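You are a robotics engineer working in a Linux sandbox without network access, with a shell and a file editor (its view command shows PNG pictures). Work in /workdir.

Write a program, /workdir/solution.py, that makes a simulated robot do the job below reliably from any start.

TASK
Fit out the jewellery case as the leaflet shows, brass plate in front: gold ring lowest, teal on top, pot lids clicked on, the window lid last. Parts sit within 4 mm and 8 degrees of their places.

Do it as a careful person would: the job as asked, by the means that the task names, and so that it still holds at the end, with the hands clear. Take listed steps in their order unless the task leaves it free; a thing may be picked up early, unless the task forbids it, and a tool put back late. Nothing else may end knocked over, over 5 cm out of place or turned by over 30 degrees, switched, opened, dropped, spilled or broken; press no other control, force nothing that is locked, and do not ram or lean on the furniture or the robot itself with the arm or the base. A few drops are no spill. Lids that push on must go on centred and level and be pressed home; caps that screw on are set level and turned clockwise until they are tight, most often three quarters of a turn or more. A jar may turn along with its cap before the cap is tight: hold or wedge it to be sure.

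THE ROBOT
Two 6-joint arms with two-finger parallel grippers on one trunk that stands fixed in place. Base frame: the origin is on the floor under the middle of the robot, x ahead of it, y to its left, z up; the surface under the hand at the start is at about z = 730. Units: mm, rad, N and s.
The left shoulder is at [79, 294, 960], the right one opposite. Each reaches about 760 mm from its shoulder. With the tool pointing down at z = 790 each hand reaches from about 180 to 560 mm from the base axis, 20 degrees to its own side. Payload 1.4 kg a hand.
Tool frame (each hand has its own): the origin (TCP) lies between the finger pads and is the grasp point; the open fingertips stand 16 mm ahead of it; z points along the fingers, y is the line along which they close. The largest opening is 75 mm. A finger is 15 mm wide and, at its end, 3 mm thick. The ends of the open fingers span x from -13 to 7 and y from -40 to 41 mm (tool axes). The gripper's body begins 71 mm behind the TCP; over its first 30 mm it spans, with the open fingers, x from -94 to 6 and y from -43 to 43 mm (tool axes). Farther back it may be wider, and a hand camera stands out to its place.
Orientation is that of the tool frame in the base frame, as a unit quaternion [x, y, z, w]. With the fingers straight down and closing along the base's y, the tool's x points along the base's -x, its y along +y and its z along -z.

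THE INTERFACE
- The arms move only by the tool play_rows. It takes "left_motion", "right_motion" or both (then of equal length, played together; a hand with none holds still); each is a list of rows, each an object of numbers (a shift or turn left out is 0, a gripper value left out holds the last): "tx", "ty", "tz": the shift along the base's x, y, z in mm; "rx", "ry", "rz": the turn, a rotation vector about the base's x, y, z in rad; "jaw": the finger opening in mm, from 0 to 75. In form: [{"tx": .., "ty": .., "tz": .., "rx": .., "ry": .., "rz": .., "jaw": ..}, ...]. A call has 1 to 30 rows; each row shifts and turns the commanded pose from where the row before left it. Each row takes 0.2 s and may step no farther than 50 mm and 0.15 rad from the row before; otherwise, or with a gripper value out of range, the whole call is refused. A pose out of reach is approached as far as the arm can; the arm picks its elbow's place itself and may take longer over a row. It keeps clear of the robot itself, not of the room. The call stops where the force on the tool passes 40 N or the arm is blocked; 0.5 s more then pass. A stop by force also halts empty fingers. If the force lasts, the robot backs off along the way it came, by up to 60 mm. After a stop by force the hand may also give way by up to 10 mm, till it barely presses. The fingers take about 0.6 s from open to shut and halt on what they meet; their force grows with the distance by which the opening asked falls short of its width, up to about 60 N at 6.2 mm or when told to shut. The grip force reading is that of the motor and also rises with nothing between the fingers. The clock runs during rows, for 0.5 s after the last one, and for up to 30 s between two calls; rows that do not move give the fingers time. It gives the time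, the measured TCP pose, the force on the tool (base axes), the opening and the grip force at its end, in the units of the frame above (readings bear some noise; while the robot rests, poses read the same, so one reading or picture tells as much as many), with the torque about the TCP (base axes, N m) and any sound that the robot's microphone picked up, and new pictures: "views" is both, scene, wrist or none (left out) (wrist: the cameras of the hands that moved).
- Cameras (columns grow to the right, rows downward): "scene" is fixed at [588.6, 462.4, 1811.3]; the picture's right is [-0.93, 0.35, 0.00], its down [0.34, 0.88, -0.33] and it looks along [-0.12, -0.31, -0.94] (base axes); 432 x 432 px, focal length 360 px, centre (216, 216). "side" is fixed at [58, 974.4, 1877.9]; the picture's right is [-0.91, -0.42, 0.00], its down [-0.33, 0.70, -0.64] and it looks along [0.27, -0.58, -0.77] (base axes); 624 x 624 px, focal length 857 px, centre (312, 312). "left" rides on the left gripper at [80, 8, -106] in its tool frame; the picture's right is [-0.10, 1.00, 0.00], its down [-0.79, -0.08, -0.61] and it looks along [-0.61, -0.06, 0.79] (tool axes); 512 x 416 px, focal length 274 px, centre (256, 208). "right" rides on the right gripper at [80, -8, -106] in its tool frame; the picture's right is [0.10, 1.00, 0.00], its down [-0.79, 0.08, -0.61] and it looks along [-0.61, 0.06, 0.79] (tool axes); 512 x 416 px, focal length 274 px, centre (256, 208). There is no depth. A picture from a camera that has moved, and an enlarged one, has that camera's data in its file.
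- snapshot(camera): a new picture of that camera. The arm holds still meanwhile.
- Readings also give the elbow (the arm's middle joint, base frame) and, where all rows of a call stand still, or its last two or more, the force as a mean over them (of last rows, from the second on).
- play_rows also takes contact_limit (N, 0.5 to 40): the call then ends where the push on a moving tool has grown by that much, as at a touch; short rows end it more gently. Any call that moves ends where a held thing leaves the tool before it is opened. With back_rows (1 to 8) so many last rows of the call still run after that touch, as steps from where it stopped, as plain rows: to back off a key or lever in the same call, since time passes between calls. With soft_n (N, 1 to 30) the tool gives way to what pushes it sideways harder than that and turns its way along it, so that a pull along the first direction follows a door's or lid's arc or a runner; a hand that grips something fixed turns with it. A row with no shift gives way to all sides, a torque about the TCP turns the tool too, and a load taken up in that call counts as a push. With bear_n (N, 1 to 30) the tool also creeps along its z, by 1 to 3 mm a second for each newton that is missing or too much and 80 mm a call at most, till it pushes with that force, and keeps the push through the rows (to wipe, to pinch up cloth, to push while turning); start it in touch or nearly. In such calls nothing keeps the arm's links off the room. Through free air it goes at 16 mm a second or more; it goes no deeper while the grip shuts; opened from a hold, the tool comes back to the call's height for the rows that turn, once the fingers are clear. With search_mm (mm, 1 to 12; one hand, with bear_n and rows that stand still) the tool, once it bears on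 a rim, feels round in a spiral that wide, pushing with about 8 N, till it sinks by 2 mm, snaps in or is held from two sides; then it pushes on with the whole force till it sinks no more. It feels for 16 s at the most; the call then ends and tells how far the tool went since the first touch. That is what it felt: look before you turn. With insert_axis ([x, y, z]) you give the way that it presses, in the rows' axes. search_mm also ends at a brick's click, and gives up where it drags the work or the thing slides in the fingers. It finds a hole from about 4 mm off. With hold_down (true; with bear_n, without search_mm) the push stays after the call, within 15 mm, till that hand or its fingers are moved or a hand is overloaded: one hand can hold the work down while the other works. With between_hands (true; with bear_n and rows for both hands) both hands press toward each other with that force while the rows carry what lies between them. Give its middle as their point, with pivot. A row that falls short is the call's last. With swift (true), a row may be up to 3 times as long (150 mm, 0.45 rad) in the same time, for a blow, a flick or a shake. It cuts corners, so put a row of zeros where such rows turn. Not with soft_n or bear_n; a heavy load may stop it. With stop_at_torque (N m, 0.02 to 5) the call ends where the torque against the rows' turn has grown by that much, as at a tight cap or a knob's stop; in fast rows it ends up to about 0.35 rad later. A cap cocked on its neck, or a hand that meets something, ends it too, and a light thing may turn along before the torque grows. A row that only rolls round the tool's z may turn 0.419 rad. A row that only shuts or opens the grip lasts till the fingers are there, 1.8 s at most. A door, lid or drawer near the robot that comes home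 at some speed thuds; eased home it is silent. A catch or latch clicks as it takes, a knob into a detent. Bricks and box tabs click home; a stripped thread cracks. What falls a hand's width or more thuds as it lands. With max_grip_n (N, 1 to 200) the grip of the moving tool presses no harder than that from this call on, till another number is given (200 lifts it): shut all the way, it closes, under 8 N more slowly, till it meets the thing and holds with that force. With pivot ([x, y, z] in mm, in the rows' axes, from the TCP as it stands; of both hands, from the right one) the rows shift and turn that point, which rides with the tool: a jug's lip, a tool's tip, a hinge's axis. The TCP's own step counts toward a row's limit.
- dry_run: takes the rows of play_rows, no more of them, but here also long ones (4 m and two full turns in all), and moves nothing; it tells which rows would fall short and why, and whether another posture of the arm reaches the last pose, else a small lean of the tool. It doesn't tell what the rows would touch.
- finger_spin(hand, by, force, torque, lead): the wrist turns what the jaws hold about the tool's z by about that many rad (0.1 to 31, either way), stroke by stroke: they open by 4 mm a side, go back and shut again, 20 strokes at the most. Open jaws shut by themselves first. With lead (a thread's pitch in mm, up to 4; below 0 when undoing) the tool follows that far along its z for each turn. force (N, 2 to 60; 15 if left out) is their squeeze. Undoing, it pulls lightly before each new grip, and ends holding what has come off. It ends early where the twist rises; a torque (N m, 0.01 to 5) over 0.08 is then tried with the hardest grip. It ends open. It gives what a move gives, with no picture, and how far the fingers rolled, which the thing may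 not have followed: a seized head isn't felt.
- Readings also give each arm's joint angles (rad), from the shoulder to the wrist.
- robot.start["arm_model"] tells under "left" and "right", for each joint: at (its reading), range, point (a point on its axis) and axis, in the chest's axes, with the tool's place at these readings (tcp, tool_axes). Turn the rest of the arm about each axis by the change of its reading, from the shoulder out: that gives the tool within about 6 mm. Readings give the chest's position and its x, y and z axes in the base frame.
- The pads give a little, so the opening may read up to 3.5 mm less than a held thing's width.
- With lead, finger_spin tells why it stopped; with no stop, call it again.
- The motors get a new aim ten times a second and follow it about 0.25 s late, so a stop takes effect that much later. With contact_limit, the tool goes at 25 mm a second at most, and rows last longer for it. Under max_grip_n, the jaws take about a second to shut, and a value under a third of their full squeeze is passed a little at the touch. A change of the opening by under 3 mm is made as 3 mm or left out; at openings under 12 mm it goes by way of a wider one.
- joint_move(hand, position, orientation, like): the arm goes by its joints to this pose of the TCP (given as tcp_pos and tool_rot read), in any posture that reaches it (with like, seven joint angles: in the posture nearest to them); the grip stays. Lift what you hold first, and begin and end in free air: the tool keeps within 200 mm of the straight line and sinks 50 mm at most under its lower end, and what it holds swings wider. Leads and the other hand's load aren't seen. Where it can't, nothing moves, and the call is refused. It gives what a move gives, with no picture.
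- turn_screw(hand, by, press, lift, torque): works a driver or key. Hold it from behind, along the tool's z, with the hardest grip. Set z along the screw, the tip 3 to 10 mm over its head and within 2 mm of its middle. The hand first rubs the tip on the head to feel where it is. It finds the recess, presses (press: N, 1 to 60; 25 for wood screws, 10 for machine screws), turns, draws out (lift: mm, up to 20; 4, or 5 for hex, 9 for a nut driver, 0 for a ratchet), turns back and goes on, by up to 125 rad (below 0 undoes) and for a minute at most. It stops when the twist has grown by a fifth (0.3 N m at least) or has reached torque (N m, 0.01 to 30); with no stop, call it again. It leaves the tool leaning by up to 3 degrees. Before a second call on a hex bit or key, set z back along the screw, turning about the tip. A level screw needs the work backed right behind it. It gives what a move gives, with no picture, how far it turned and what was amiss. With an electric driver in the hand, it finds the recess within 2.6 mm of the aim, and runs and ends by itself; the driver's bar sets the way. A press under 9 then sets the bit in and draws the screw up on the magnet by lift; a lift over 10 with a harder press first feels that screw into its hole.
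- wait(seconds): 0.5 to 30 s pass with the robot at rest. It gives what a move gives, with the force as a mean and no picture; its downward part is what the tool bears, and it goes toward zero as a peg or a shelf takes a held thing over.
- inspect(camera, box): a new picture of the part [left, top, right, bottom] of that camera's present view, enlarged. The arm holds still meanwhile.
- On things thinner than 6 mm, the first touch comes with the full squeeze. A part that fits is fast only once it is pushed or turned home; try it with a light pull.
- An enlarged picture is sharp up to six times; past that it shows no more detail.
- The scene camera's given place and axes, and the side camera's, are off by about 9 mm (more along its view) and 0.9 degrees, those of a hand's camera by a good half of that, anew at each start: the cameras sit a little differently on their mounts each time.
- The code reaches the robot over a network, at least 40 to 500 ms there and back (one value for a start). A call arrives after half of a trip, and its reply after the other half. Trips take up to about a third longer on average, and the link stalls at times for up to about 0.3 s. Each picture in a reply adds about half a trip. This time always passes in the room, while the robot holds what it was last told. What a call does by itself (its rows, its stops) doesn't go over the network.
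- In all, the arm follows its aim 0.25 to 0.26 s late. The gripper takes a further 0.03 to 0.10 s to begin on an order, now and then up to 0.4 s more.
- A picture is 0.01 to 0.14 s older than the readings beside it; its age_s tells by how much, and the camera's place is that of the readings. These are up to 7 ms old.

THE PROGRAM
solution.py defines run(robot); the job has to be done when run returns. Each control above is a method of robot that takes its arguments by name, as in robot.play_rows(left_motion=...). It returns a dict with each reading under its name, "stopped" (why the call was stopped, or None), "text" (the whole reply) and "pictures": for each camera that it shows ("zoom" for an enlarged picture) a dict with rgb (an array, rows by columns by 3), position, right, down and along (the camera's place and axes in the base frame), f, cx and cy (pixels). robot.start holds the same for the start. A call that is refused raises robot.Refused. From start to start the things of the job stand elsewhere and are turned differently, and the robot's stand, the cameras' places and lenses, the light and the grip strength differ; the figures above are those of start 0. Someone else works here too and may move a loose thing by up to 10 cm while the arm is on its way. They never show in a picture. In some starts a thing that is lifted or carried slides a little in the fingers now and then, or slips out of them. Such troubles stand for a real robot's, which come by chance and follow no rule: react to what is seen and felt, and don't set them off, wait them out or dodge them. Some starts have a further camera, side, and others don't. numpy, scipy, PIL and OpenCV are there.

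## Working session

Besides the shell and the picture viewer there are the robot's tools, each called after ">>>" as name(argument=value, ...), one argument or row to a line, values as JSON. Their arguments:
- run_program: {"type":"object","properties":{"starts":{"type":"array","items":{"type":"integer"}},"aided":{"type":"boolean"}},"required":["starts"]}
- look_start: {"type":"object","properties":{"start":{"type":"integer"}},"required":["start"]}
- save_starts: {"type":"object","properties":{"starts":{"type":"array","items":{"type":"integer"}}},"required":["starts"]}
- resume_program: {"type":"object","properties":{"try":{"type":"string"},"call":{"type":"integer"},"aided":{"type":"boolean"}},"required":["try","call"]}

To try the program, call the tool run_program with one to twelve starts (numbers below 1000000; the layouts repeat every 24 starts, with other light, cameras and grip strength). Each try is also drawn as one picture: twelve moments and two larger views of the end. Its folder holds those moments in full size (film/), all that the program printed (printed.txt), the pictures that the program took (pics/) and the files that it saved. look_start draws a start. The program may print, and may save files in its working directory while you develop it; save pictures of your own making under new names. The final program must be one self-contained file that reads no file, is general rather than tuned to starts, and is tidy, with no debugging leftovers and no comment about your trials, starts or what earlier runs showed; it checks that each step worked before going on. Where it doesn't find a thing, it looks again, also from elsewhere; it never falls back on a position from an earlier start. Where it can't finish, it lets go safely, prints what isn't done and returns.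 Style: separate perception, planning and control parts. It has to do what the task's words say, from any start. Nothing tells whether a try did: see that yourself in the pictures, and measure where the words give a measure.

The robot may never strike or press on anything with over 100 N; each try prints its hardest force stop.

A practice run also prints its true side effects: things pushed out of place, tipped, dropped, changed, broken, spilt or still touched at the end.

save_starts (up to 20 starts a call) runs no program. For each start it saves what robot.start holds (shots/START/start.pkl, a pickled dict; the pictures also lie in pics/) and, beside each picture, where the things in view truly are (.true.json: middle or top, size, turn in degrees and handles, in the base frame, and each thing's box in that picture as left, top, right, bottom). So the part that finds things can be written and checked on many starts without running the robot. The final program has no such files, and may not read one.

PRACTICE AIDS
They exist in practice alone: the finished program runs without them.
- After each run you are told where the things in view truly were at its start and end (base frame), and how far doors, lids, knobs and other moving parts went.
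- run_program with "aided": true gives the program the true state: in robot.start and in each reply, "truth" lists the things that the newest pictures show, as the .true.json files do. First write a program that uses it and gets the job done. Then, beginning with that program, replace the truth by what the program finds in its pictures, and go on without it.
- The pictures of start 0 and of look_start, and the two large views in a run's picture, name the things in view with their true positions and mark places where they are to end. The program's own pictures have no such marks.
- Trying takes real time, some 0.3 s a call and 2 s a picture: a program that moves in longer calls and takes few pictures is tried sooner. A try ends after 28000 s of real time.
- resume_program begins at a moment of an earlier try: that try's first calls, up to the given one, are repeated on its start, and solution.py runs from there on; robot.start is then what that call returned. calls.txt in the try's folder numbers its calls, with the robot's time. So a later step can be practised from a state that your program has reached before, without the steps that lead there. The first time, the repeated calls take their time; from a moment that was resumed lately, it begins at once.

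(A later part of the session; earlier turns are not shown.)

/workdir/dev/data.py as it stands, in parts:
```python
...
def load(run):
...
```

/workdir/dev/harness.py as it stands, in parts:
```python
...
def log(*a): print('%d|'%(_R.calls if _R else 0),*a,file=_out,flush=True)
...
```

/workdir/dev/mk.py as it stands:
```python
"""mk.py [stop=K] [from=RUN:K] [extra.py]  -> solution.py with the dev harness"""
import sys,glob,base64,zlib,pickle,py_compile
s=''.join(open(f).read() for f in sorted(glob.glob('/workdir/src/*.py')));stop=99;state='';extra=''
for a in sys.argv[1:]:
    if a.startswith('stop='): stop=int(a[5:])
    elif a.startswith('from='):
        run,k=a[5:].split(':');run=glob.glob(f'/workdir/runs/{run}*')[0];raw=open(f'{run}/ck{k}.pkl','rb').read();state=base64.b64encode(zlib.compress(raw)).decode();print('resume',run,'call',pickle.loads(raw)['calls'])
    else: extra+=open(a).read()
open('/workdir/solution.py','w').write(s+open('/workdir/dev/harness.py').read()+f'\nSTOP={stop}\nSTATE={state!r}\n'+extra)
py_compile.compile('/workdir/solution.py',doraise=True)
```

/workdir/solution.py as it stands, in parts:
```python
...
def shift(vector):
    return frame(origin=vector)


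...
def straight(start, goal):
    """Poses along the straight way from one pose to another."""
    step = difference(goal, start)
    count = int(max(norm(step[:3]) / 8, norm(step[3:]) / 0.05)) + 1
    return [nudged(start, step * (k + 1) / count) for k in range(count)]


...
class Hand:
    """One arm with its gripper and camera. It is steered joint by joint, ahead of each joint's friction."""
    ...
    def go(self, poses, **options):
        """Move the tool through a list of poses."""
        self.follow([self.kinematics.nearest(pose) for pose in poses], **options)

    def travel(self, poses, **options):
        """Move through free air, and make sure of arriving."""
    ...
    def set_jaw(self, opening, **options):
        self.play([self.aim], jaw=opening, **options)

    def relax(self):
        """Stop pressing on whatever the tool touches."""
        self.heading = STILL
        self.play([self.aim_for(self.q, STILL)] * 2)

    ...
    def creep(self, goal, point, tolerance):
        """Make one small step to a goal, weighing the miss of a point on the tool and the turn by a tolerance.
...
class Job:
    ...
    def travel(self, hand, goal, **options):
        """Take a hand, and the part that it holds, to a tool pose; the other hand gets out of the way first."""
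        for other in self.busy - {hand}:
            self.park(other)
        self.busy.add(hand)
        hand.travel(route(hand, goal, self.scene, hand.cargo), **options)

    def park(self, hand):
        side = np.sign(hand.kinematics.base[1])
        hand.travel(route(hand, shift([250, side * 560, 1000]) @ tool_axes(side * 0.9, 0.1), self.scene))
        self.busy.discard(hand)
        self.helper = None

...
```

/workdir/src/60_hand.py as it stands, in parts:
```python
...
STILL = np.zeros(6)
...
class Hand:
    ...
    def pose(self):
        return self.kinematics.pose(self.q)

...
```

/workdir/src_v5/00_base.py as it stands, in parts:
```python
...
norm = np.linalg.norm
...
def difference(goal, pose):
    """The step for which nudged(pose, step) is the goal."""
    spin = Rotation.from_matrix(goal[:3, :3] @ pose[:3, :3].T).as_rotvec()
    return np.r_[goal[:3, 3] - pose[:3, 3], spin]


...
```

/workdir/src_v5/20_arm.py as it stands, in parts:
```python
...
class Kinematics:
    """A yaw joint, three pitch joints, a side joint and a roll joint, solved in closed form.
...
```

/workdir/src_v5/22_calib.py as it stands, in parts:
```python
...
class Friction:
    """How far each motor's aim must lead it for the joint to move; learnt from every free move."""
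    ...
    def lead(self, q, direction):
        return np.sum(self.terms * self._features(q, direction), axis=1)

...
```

View /workdir/runs/042_start189/film.png

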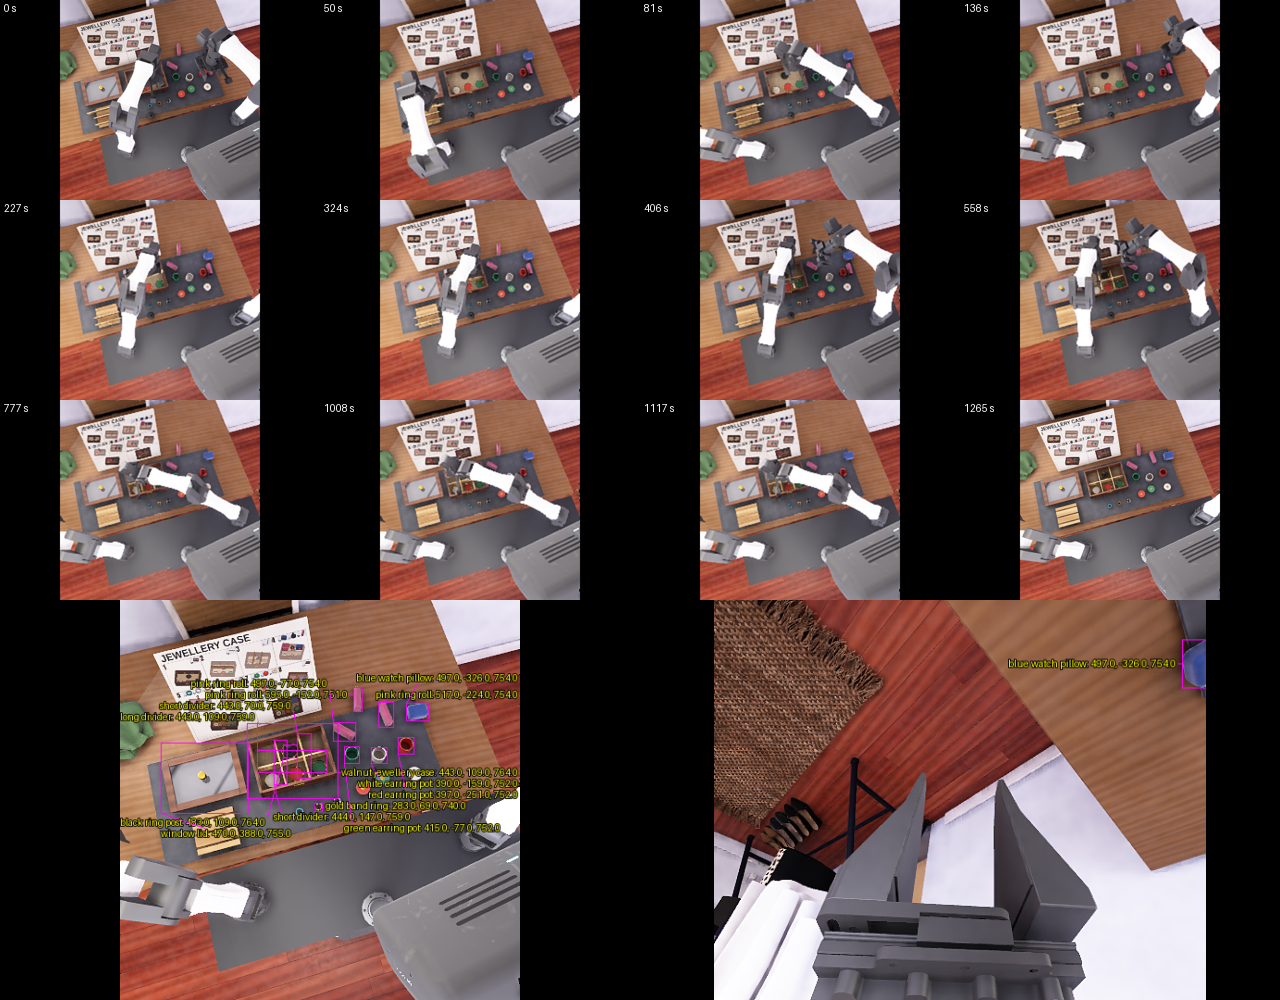

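```bash
cd /workdir; grep -n "class Friction" -A36 src/22_calib.py; cat > tmp/b4.py <<'E'
exec(open('/workdir/dev/lib.py').read())
for d in sorted(glob.glob('/workdir/runs/03[89]_*')):
    cks=sorted(glob.glob(d+'/ck*.pkl'),key=lambda f:int(f.split('ck')[-1][:-4]));st=pickle.load(open(cks[-1],'rb'));out=[]
    for side,h in zip(('left','right'),st['hands']):
        kin=Kinematics(st['start'],side);fr=Friction(kin);fr.terms=h['terms']
        for q in ([1.0,1.05,0.87,0.44,0.43,1.01],[1.26,1.04,1.04,0.51,-0.1,-0.33],[1.13,0.7,2.04,-0.73,-0.38,-0.25]):
            q=np.array(q);e=[difference(kin.pose(q+fr.lead(q,np.array(dr))),kin.pose(q)) for dr in (STILL,[0,-1,0,0,0,0],[1,-1,-1,-1,0,0])]
            out.append('/'.join('%2.0f'%norm(x[:3]) for x in e)+' r%3.0f'%(1e3*norm(e[0][3:])))
    print(d[14:],' | '.join(out))
E
python3 tmp/b4.py; grep -h -B6 "was blocked" runs/024_start0/out.txt | cut -c1-170 | head -30
```

```text
76:class Friction:
77-    """How far each motor's aim must lead it for the joint to move; learnt from every free move."""
78-
79-    # Per joint: lead in the direction of travel, steady sag, and the growth of both with the load.
80-    MEAN = np.array([[5, 0, 0, 0], [25, -4, 2, -1], [17, 0, 0, 0], [21, -2, 0, 0], [16, 0, 0, 0], [15, 0, 0, 0]]) / 1e3
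81-    SPREAD = np.array([[2, 1.5, 0.1, 0.1], [5, 6, 1.2, 1.2], [4, 5, 0.1, 0.1], [4, 3, 5, 5], [4, 2, 0.1, 0.1], [3, 2, 0.1, 0.1]]) / 1e3
82-    NOISE = np.array([2, 4, 5, 4, 2, 2.5]) / 1e3
83-    USUAL_LOAD = np.array([0, 10, 5.3, 0.3, 0, 0])
84-
85-    def __init__(self, kinematics):
86-        self.kinematics = kinematics
87-        self.terms = self.MEAN.copy()
88-        self.spread = np.array([np.diag(row ** 2) for row in self.SPREAD])
89-
90-    def _features(self, q, direction):
91-        load = self.kinematics.weight_torques(q) - self.USUAL_LOAD
92-        return np.c_[direction, np.ones(6), direction * load, load]
93-
94-    def lead(self, q, direction):
95-        return np.sum(self.terms * self._features(q, direction), axis=1)
96-
97-    def learn(self, q, direction, excess):
98-        """Take in by how much the leads of the moving joints were larger than expected."""
99-        for joint, features in enumerate(self._features(q, direction)):
100-            if direction[joint]:
101-                gain = self.spread[joint] @ features
102-                variance = features @ gain + self.NOISE[joint] ** 2
103-                surprise = np.clip(excess[joint], *(2 * np.sqrt(variance) * np.array([-1, 1])))
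104-                self.terms[joint] += gain * surprise / variance
105-                self.spread[joint] += np.diag(self.SPREAD[joint] ** 2) / 300 - np.outer(gain, gain) / variance
106-
038_start124  6/30/43 r 11 |  5/27/39 r 10 |  4/20/34 r  7 |  5/30/41 r  8 |  4/27/37 r  8 |  5/21/33 r 10
038_start132  5/25/38 r  9 |  4/23/34 r  9 |  3/17/30 r  7 |  6/31/42 r 10 |  5/27/38 r  9 |  4/20/32 r  6
038_start133  6/29/42 r 13 |  5/26/38 r 12 |  5/21/35 r 13 |  7/31/45 r 15 |  6/28/40 r 14 |  5/21/36 r 14
038_start135  5/30/43 r  8 |  5/27/39 r  8 |  4/21/36 r  7 |  7/33/47 r 11 |  6/29/42 r 12 |  5/21/36 r  9
038_start137  7/29/41 r 19 |  6/25/37 r 17 |  6/21/34 r 20 |  7/31/43 r 13 |  6/28/39 r 11 |  5/21/34 r  9
038_start139  7/30/44 r 16 |  6/27/39 r 16 |  5/22/36 r 18 |  7/31/43 r 14 |  6/27/38 r 13 |  5/20/32 r 12
038_start140  7/30/44 r 16 |  6/27/39 r 15 |  5/21/35 r 14 |  6/30/43 r 10 |  6/27/39 r 10 |  4/20/34 r  8
038_start141  6/30/42 r 14 |  5/27/38 r 12 |  6/22/35 r 15 |  6/28/40 r 12 |  5/25/36 r 11 |  4/20/32 r 11
038_start142  8/31/44 r 17 |  7/27/39 r 15 |  6/22/35 r 15 |  6/29/43 r 10 |  5/26/39 r 10 |  4/19/34 r  9
038_start143  8/31/47 r 17 |  7/27/42 r 16 |  6/21/37 r 16 |  7/33/45 r 15 |  6/29/40 r 13 |  5/22/35 r 13
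039_start144  9/33/48 r 19 |  7/30/43 r 17 |  7/24/39 r 18 |  7/31/44 r 15 |  6/28/39 r 14 |  5/21/34 r 13
039_start147  3/28/40 r  3 |  3/25/37 r  5 |  3/19/32 r  4 |  6/31/46 r 10 |  5/28/42 r  9 |  4/20/37 r  6
039_start150  5/29/39 r  7 |  4/26/35 r  6 |  3/19/30 r  3 |  7/32/45 r 16 |  6/28/40 r 14 |  5/22/35 r 12
039_start151  8/31/43 r 18 |  7/27/38 r 16 |  6/21/34 r 15 |  6/27/40 r 11 |  5/24/36 r 10 |  4/19/32 r  9
039_start152  7/31/42 r 16 |  6/27/38 r 14 |  6/22/34 r 17 |  9/31/43 r 19 |  7/27/38 r 18 |  6/21/33 r 18
039_start154  6/30/43 r 13 |  6/27/38 r 11 |  4/20/34 r  9 |  8/32/43 r 14 |  7/28/38 r 15 |  5/20/31 r 13
039_start156  7/29/42 r 18 |  6/26/38 r 16 |  6/21/35 r 18 |  6/29/41 r 12 |  5/26/37 r 11 |  4/20/32 r  9
039_start158  6/31/44 r 14 |  6/27/40 r 14 |  5/21/35 r 14 |  7/31/43 r 17 |  6/27/39 r 15 |  5/21/34 r 15
039_start162  5/30/41 r  5 |  4/27/37 r  6 |  3/19/31 r  3 |  4/28/41 r  7 |  4/25/37 r  8 |  3/19/32 r  5
039_start165  5/30/42 r  7 |  4/27/39 r  7 |  4/21/34 r  7 |  6/29/42 r 12 |  5/26/38 r 11 |  5/21/34 r 12
494|   onto 65 138 [ 0.5  0.3  0.3  6.8 -0.5 -0.2]
494|   seated [ -0.4   0.4   4.9   5.9 -27.6   0.0]
495|    TEXT None ['heard: snap']
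495|   pressed [-0.4 -0.3 -2.1 -2.2  3.9 -8.0] [-7.4  1.3 15.2]
496|   pressed [-0.8 -0.2 -3.8 -1.6  6.7 -8.0] [-4.4  0.4 21.8]
497|   pressed [-2.4 -0.7 -7.2 -4.6 15.6 -8.9] [-3.9  0.4 27.7]
498|    TEXT stopped in row 6 (left hand): the arm was blocked (hand on something outside); the commanded pose is now the measured one ['stops so far: 1', 'stopped in row
498|    restart left [ 501.3  165.2  793.4]
499|    TEXT None ['stops so far: 1']
499| TROUBLE the left arm stopped: stopped in row 6 (left hand): the arm was blocked (hand on something outside); the commanded pose is now the measured one
--
586|    TEXT None ['stops so far: 1']
586|   pressed [ 0.5 -0.3 -2.3 -0.3 -0.4  3.7] [-4.6  1.4 13.3]
587|    TEXT None ['stops so far: 1']
587|   pressed [ 0.8 -0.1 -4.0  1.8 -0.5  7.0] [-0.1  0.5 20.4]
588|    TEXT None ['stops so far: 1']
588|   pressed [ 0.6  0.0 -5.8  2.6  1.5  7.1] [-1.6  0.6 26.4]
589|    TEXT stopped in row 6 (left hand): the arm was blocked (hand on something outside); the commanded pose is now the measured one ['heard: pop', 'stops so far: 2', '
589|    restart left [ 503.1  166.9  790.6]
590|    TEXT None ['stops so far: 2']
590| TROUBLE the left arm stopped: stopped in row 6 (left hand): the arm was blocked (hand on something outside); the commanded pose is now the measured one
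--
1155|    TEXT None ['stops so far: 2']
1155|   pressed [-0.2  0.3 -1.0  0.3  1.0 -7.0] [-4.5  2.1 13.4]
1156|    TEXT None ['stops so far: 2']
1156|   pressed [ 1.4  0.4 -4.5 -0.5 -2.9 -6.5] [-5.6  2.8 19.7]
1157|    TEXT None ['stops so far: 2']
1157|   pressed [ 1.2  0.8 -6.2 -0.0 -1.0 -7.4] [-2.3  1.9 26.6]
1158|    TEXT stopped in row 6 (left hand): the arm was blocked (hand on something outside); the commanded pose is now the measured one ['stops so far: 3', 'stopped in ro
1158|    restart left [ 503.0  163.8  794.1]
```

```bash
cd /workdir; cp solution.py tmp/final_042.py; cat > tmp/x2.py <<'E'
def experiment(job):
    L,R=job.hands;job.park(L);kin=R.kinematics
    def rep(tag):
        r=R.reply;log(tag,'err',R.command[:3,3]-np.array(r['right_tcp_pos']),'joint',1e3*(R.aim-R.motor),'F',r['right_force'],r['right_tcp_pos'])
    _play=Hand.play
    def _p(s,*a,**k):
        try: return _play(s,*a,**k)
        except Blocked: log('BLOCKED');rep('  after');return
    _rs=Hand.restart
    def _r(s): rep('  at stop');log(s.reply['text'].replace('\n',' | ')[:900]);_rs(s)
    Hand.play=_p;Hand.restart=_r
    for q in ([1.0,1.0,0.87,0.44,0.43,1.01],[1.22,0.85,1.04,0.65,-0.1,-0.33]):
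        q=np.array(q);T=kin.pose(q);log('goal',T[:3,3])
        job.travel(R,T,jaw=20);rep('there')
        for k in range(2):
            R.relax();rep('relax')
            R.go(straight(R.pose,shift(-12*Z)@R.pose),speed=8,free=False);rep('down')
            R.creep(shift([3,2,3])@R.pose,np.zeros(3),[.7,.7,1,.02,.02,.02]);rep('creep')
            R.go(straight(R.pose,shift(14*Z)@R.pose),speed=12,free=False);rep('up')
            R.set_jaw(0,max_grip_n=30);rep('jaw')
        R.go(straight(R.pose,shift([40,0,40])@R.pose));rep('out')
E
python3 dev/mk.py tmp/x2.py
```

```text
(no output)
```

>>> run_program(
  starts=[189,184],
)

```text
start 189: the program ran to its end; ended at 63 s after 29 calls; force stops 0; side effects: none; picture: runs/043_start189/film.png
truly, at the start (base frame, mm): walnut jewellery case middle [443.0, 108.0, 764.0], turned -90.0 degrees; long divider middle [335.0, 389.0, 758.0], turned -90.0 degrees; short divider middle [295.0, 389.0, 758.0], turned -90.0 degrees; short divider middle [255.0, 390.0, 758.0], turned -90.0 degrees; pink ring roll middle [408.0, -300.0, 754.0], turned -94.0 degrees; pink ring roll middle [595.0, -152.0, 751.0], turned 76.0 degrees; pink ring roll middle [497.0, -77.0, 754.0], turned 133.0 degrees; blue watch pillow middle [497.0, -326.0, 754.0], turned 85.0 degrees; black ring post middle [226.0, 139.0, 758.0], turned 96.0 degrees; gold band ring middle [283.0, 69.0, 740.0], turned -90.0 degrees; silver band ring middle [283.0, 9.0, 740.0], turned -90.0 degrees; teal band ring middle [284.0, 129.0, 740.0], turned -90.0 degrees; white earring pot middle [390.0, -159.0, 752.0], turned -170.0 degrees; red earring pot middle [397.0, -251.0, 752.0], turned -90.0 degrees; green earring pot middle [415.0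, -77.0, 752.0], turned 104.0 degrees; window lid middle [470.0, 388.0, 755.0], turned -90.0 degrees
truly, at the end (base frame, mm): walnut jewellery case middle [443.0, 108.0, 764.0], turned -90.0 degrees; long divider middle [335.0, 389.0, 758.0], turned -90.0 degrees; short divider middle [295.0, 389.0, 758.0], turned -90.0 degrees; short divider middle [255.0, 390.0, 758.0], turned -90.0 degrees; pink ring roll middle [408.0, -300.0, 754.0], turned -94.0 degrees; pink ring roll middle [595.0, -152.0, 751.0], turned 76.0 degrees; pink ring roll middle [497.0, -77.0, 754.0], turned 133.0 degrees; blue watch pillow middle [497.0, -326.0, 754.0], turned 85.0 degrees; black ring post middle [226.0, 139.0, 758.0], turned 96.0 degrees; gold band ring middle [283.0, 69.0, 740.0], turned -90.0 degrees; silver band ring middle [283.0, 9.0, 740.0], turned -90.0 degrees; teal band ring middle [284.0, 129.0, 740.0], turned -90.0 degrees; white earring pot middle [390.0, -159.0, 752.0], turned -170.0 degrees; red earring pot middle [397.0, -251.0, 752.0], turned -90.0 degrees; green earring pot middle [415.0, -77.0, 752.0], turned 104.0 degrees; window lid middle [470.0, 388.0, 755.0], turned -90.0 degrees

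start 184: the program ran to its end; ended at 48 s after 25 calls; force stops 0; side effects: none; picture: runs/043_start184/film.png
truly, at the start (base frame, mm): walnut jewellery case middle [444.0, 68.0, 764.0], turned -90.0 degrees; long divider middle [333.0, 347.0, 758.0], turned -90.0 degrees; short divider middle [293.0, 347.0, 758.0], turned -90.0 degrees; short divider middle [253.0, 347.0, 758.0], turned -90.0 degrees; pink ring roll middle [518.0, -336.0, 754.0], turned 70.0 degrees; pink ring roll middle [525.0, -122.0, 754.0], turned -82.0 degrees; pink ring roll middle [632.0, -205.0, 748.0], turned -33.0 degrees; blue watch pillow middle [502.0, -243.0, 754.0], turned 160.0 degrees; black ring post middle [306.0, 175.0, 758.0], turned -179.0 degrees; gold band ring middle [285.0, 27.0, 740.0], turned -90.0 degrees; silver band ring middle [285.0, -33.0, 740.0], turned -90.0 degrees; teal band ring middle [285.0, 87.0, 740.0], turned -90.0 degrees; white earring pot middle [402.0, -207.0, 752.0], turned -90.0 degrees; red earring pot middle [417.0, -310.0, 752.0], turned -24.0 degrees; green earring pot middle [401.0, -122.0, 752.0], turned -90.0 degrees; window lid middle [468.0, 348.0, 755.0], turned -90.0 degrees
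truly, at the end (base frame, mm): walnut jewellery case middle [444.0, 68.0, 764.0], turned -90.0 degrees; long divider middle [333.0, 347.0, 758.0], turned -90.0 degrees; short divider middle [293.0, 347.0, 758.0], turned -90.0 degrees; short divider middle [253.0, 347.0, 758.0], turned -90.0 degrees; pink ring roll middle [518.0, -336.0, 754.0], turned 70.0 degrees; pink ring roll middle [525.0, -122.0, 754.0], turned -82.0 degrees; pink ring roll middle [632.0, -205.0, 748.0], turned -33.0 degrees; blue watch pillow middle [502.0, -243.0, 754.0], turned 160.0 degrees; black ring post middle [306.0, 175.0, 758.0], turned -179.0 degrees; gold band ring middle [285.0, 27.0, 740.0], turned -90.0 degrees; silver band ring middle [285.0, -33.0, 740.0], turned -90.0 degrees; teal band ring middle [285.0, 87.0, 740.0], turned -90.0 degrees; white earring pot middle [402.0, -207.0, 752.0], turned -90.0 degrees; red earring pot middle [417.0, -310.0, 752.0], turned -24.0 degrees; green earring pot middle [401.0, -122.0, 752.0], turned -90.0 degrees; window lid middle [468.0, 348.0, 755.0], turned -90.0 degrees
```

```bash
cd /workdir; cut -c1-700 runs/043_start189/out.txt | head -70; echo; grep -c BLOCKED runs/043_start184/out.txt;  cut -c1-170 runs/043_start184/out.txt | head -14
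```

```text
1| goal [ 444.4  232.9  908.3]
2| there err [ 1.5  7.4 -7.0] joint [  8.4  34.8 -26.8 -19.2  18.8  12.9] F [-3.4, -9.0, -0.9] [446.2, 235.5, 928.5]
3| relax err [ 0.1 -0.1  1.6] joint [-0.6 -2.4 -1.0  1.9 -1.4 -0.5] F [1.3, 0.0, -0.3] [447.3, 235.2, 930.2]
4| down err [  0.2  -1.8 -22.6] joint [ -1.5  27.1  23.6 -28.3   1.2  -2.1] F [0.0, -0.1, 2.2] [446.4, 235.7, 914.7]
5| creep err [  2.3  -4.0 -19.6] joint [ -0.7  24.5  20.2 -26.2  20.7 -19.2] F [-1.2, -2.2, 1.3] [449.4, 237.0, 915.1]
6|    TEXT stopped in row 5 (right hand): the arm was blocked; the commanded pose is now the measured one ['stopped in row 5 (right hand): the arm was blocked; the commanded pose is now the measured one']
6|   at stop err [-1.1  0.2 27.4] joint [  0.6 -39.9 -12.6  20.2  -3.0   2.2] F [0.6, 0.1, -0.8] [450.9, 237.7, 934.8]
6| time: 18.3 | left_tcp_pos: [249.1, 562.2, 1007.1] | left_tool_rot: [-0.434, 0.899, 0.027, 0.056] | left_force: [0.2, 0.2, -0.2] | left_ft_torque: [0.04, 0.03, -0.01] | left_finger_gap: 74.9 | left_gripper_force: 0.0 | left_joint angles: [-0.942, 0.258, 0.0, 1.41, 1.349, 1.566, -0.045] | left_elbow: [111.0, 371.0, 1215.1] | right_tcp_pos: [450.9, 237.7, 934.8] | right_tool_rot: [0.099, 0.88, 0.251, 0.39] | right_force: [0.6, 0.1, -0.8] | right_ft_torque: [0.02, 0.0, 0.0] | right_finger_gap: 20.5 | right_gripper_force: 0.0 | right_joint angles: [0.997, 0.979, 0.0, 0.846, 0.424, 2.005, 1.009] | right_elbow: [190.1, -98.8, 1107.1] | right joints allow a turn about the tool's z of: [1.047, -0.
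6|    restart right [ 450.7  239.0  936.5]
7| BLOCKED
7|   after err [ 0.1  1.3  2.0] joint [ 0.3  1.3 -7.1  0.7 -2.4  1.1] F [-2.9, -5.0, -2.0] [450.6, 237.7, 934.5]
7| up err [ 0.1  1.3  2.0] joint [ 0.3  1.3 -7.1  0.7 -2.4  1.1] F [-2.9, -5.0, -2.0] [450.6, 237.7, 934.5]
8| jaw err [ 0.0  0.6  1.6] joint [-0.2 -1.2 -1.6 -1.2 -2.5  1.1] F [1.7, 2.4, 1.2] [450.7, 238.4, 934.9]
9| relax err [ 0.0  1.2  3.4] joint [ 0.3 -1.5 -5.4 -0.2 -2.3  1.3] F [-0.9, -1.3, -0.8] [450.8, 238.0, 934.9]
10| down err [  0.1  -0.6 -20.6] joint [ -1.0  31.3   6.7 -15.0  -1.5  -1.2] F [-0.1, -0.5, 2.6] [449.7, 238.2, 917.6]
11| creep err [  2.8  -1.7 -17.1] joint [  0.6  29.3   4.2 -20.2  19.7 -16.0] F [-2.2, -3.4, 1.9] [452.1, 238.4, 917.6]
12|    TEXT stopped in row 5 (right hand): the arm was blocked; the commanded pose is now the measured one ['stopped in row 5 (right hand): the arm was blocked; the commanded pose is now the measured one']
12|   at stop err [-1.0  0.0 29.3] joint [  0.4 -39.3 -18.5  23.5  -2.7   2.8] F [0.1, 0.4, -0.2] [452.9, 239.7, 935.5]
12| time: 28.8 | left_tcp_pos: [248.8, 562.6, 1007.2] | left_tool_rot: [-0.434, 0.899, 0.027, 0.056] | left_force: [0.1, -0.4, 0.5] | left_ft_torque: [-0.01, 0.02, 0.02] | left_finger_gap: 74.9 | left_gripper_force: 0.2 | left_joint angles: [-0.942, 0.258, 0.0, 1.408, 1.349, 1.566, -0.045] | left_elbow: [111.0, 371.0, 1215.1] | right_tcp_pos: [452.9, 239.7, 935.5] | right_tool_rot: [0.099, 0.877, 0.254, 0.395] | right_force: [0.1, 0.4, -0.2] | right_ft_torque: [0.06, 0.0, -0.01] | right_finger_gap: 0.0 | right_gripper_force: 26.9 | right_joint angles: [0.997, 0.981, 0.0, 0.846, 0.407, 2.009, 1.005] | right_elbow: [190.0, -99.0, 1107.1] | right joints allow a turn about the tool's z of: [1.04
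12|    restart right [ 452.7  240.6  937.4]
13| BLOCKED
13|   after err [ 0.1  0.9  2.2] joint [ 0.1  0.1 -5.7  0.8 -2.5  1.2] F [-2.6, -5.2, -1.6] [452.6, 239.7, 935.2]
13| up err [ 0.1  0.9  2.2] joint [ 0.1  0.1 -5.7  0.8 -2.5  1.2] F [-2.6, -5.2, -1.6] [452.6, 239.7, 935.2]
14| jaw err [ 0.1  0.9  2.1] joint [ 0.1  0.2 -5.7  0.7 -2.5  1.2] F [-3.2, -5.4, -2.2] [452.6, 239.7, 935.3]
15| out err [  6.5   1.9  17.5] joint [-10.4   8.8 -55.1   0.1 -20.6 -17.2] F [-5.2, -5.0, -2.2] [487.9, 234.9, 981.2]
15| goal [ 254.2  237.9  892.1]
16| there err [-8.3 -3.3 15.3] joint [  7.3 -40.9  14.1  22.2 -20.7 -19.8] F [3.7, 10.4, 0.8] [253.7, 242.0, 902.3]
17| relax err [-0.1  2.5  4.9] joint [  2.2  -0.3 -13.9   3.1   2.3   1.7] F [-2.2, -4.8, -0.4] [256.1, 240.2, 900.9]
18| down err [ -0.1   0.3 -14.7] joint [  1.3  25.5   7.7 -20.7   3.2  -2.6] F [-1.4, -2.5, 1.3] [254.7, 238.4, 881.6]
19| creep err [  2.9  -2.0 -14.3] joint [  0.9  24.7   5.4 -11.9  23.0  -2.2] F [1.2, 1.5, 1.9] [258.1, 241.7, 882.7]
20|    TEXT stopped in row 5 (right hand): the arm was blocked; the commanded pose is now the measured one ['stopped in row 5 (right hand): the arm was blocked; the commanded pose is now the measured one']
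20|   at stop err [  0.3   2.2  31.5] joint [  0.6 -48.1 -19.0  20.0  -1.5  -1.0] F [0.9, -1.0, -0.6] [257.6, 242.1, 895.7]
20| time: 47.0 | left_tcp_pos: [248.8, 562.6, 1007.2] | left_tool_rot: [-0.434, 0.899, 0.027, 0.056] | left_force: [0.6, -0.4, 0.3] | left_ft_torque: [-0.01, 0.01, 0.02] | left_finger_gap: 74.9 | left_gripper_force: 0.0 | left_joint angles: [-0.942, 0.258, 0.0, 1.408, 1.349, 1.566, -0.045] | left_elbow: [111.0, 371.0, 1215.1] | right_tcp_pos: [257.6, 242.1, 895.7] | right_tool_rot: [0.674, -0.671, -0.171, -0.259] | right_force: [0.9, -1.0, -0.6] | right_ft_torque: [0.03, -0.02, 0.01] | right_finger_gap: 20.1 | right_gripper_force: 0.2 | right_joint angles: [1.22, 0.848, 0.0, 1.04, 0.628, 1.482, -0.328] | right_elbow: [135.1, -95.1, 1135.0] | right joints allow a turn about the tool's z of: [
20|    restart right [ 257.5  243.2  898.5]
21| BLOCKED
21|   after err [ 0.3  0.7  2.7] joint [-0.2 -4.1 -1.1 -0.9 -1.3 -0.9] F [1.1, 1.5, 0.1] [257.2, 242.5, 895.8]
21| up err [ 0.3  0.7  2.7] joint [-0.2 -4.1 -1.1 -0.9 -1.3 -0.9] F [1.1, 1.5, 0.1] [257.2, 242.5, 895.8]
22| jaw err [-0.1  0.9  2.7] joint [ 0.4 -3.3 -1.9 -0.9 -1.5 -1.1] F [0.3, 1.6, 0.0] [257.6, 242.3, 895.8]
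23| relax err [ 0.2  1.3  3.5] joint [ 0.1 -2.9 -5.4  0.6 -1.4 -0.8] F [-1.0, -1.4, -1.4] [257.4, 242.3, 895.7]
24| down err [ -0.0  -1.7 -20.2] joint [ -1.1  30.6  15.0 -21.5  -0.3  -2.0] F [-0.4, -0.5, 2.3] [256.6, 242.4, 881.8]
25| creep err [  3.1  -1.7 -16.1] joint [  0.8  29.4   3.1 -13.4  23.0  -2.3] F [0.5, 1.7, 2.0] [260.0, 243.4, 879.2]
26|    TEXT stopped in row 5 (right hand): the arm was blocked; the commanded pose is now the measured one ['stopped in row 5 (right hand): the arm was blocked; the commanded pose is now the measured one']
26|   at stop err [  0.6   3.4  29.7] joint [  0.6 -36.9 -34.1  29.4  -2.4  -0.8] F [-0.1, -0.7, -0.1] [259.4, 242.8, 894.1]
26| time: 57.4 | left_tcp_pos: [248.8, 562.6, 1007.2] | left_tool_rot: [-0.434, 0.899, 0.027, 0.056] | left_force: [0.1, 0.0, 0.1] | left_ft_torque: [0.03, 0.02, 0.02] | left_finger_gap: 74.9 | left_gripper_force: 0.0 | left_joint angles: [-0.944, 0.258, 0.0, 1.408, 1.349, 1.566, -0.045] | left_elbow: [111.0, 371.0, 1215.1] | right_tcp_pos: [259.4, 242.8, 894.1] | right_tool_rot: [0.672, -0.67, -0.169, -0.265] | right_force: [-0.1, -0.7, -0.1] | right_ft_torque: [0.02, 0.01, 0.0] | right_finger_gap: 0.0 | right_gripper_force: 0.1 | right_joint angles: [1.22, 0.845, 0.0, 1.056, 0.606, 1.491, -0.328] | right_elbow: [135.0, -95.8, 1134.9] | right joints allow a turn about the tool's z of: [2.44
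26|    restart right [ 259.2  244.0  896.8]
27| BLOCKED
27|   after err [-0.3  1.1  2.6] joint [ 0.6 -3.3 -1.9 -1.0 -2.4 -0.8] F [0.3, 0.7, 0.6] [259.5, 242.9, 894.2]
27| up err [-0.3  1.1  2.6] joint [ 0.6 -3.3 -1.9 -1.0 -2.4 -0.8] F [0.3, 0.7, 0.6] [259.5, 242.9, 894.2]
28| jaw err [-0.3  1.1  2.6] joint [ 0.6 -3.3 -1.9 -1.0 -2.4 -0.8] F [1.3, 2.3, 0.8] [259.5, 242.9, 894.2]
29| out err [  2.0  -2.4 -12.6] joint [-10.3  37.2 -32.5  29.1 -23.7 -18.2] F [-6.7, -10.2, -2.3] [298.5, 242.0, 933.7]
29| END sim 62 real 77 cpu 1

0
1| goal [ 444.2  232.8  908.3]
2| there err [ 0.1  4.5 -6.1] joint [  8.5  11.4  15.4 -40.2  22.0  14.6] F [-6.3, -10.8, -1.2] [447.5, 238.2, 927.6]
3| relax err [-0.2  0.6  5.0] joint [ 0.3 -7.6  0.4 -1.5 -2.3 -0.2] F [-3.8, -6.4, -1.7] [449.1, 236.7, 927.9]
4| down err [ -0.1  -1.0 -20.2] joint [ -1.3  28.4  10.4 -14.7  -2.6  -0.3] F [0.8, -0.7, 2.2] [448.5, 237.6, 916.1]
5| creep err [  2.7  -3.3 -19.0] joint [ -0.7  27.4  12.1 -20.6  20.1 -12.1] F [-2.8, -3.9, 1.4] [450.6, 239.2, 918.3]
6| up err [-0.8 -0.4 30.0] joint [  0.1 -48.1  -2.4  11.4  -2.2   1.4] F [2.5, 2.0, -3.0] [451.0, 239.1, 932.9]
7| jaw err [-0.7 -0.4 26.8] joint [  0.1 -42.0  -2.8   9.2  -1.8   1.5] F [1.3, 0.7, -2.9] [450.9, 239.1, 936.1]
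8| relax err [-0.4  0.9  4.6] joint [ 0.4 -5.8 -1.2 -1.7 -3.3  1.4] F [1.7, 1.6, -0.3] [451.2, 238.7, 935.5]
9| down err [ -0.3   0.6 -19.8] joint [  0.1  32.0   3.4 -13.9  -3.1   0.2] F [1.4, 0.7, 2.4] [450.8, 238.4, 922.7]
10| creep err [  3.1  -1.8 -15.8] joint [ -0.5  31.8  -8.3  -6.8  16.7 -15.6] F [-0.2, -1.8, 0.7] [452.3, 240.1, 922.1]
11| up err [-0.5  0.0 28.4] joint [  0.1 -45.6   2.0   1.7  -2.2   2.1] F [-0.6, -2.5, -3.4] [452.5, 239.7, 937.3]
12| jaw err [-0.6 -0.2 27.6] joint [  0.1 -45.8   4.9  -0.3  -2.2   2.2] F [-0.3, -2.0, -2.8] [452.6, 239.9, 938.1]
13| out err [  2.9   0.8  29.9] joint [ -6.1 -51.6  29.1 -44.3 -15.0  -9.0] F [1.5, 2.3, -2.5] [491.1, 236.6, 973.0]
13| goal [ 254.2  237.7  892.2]
```

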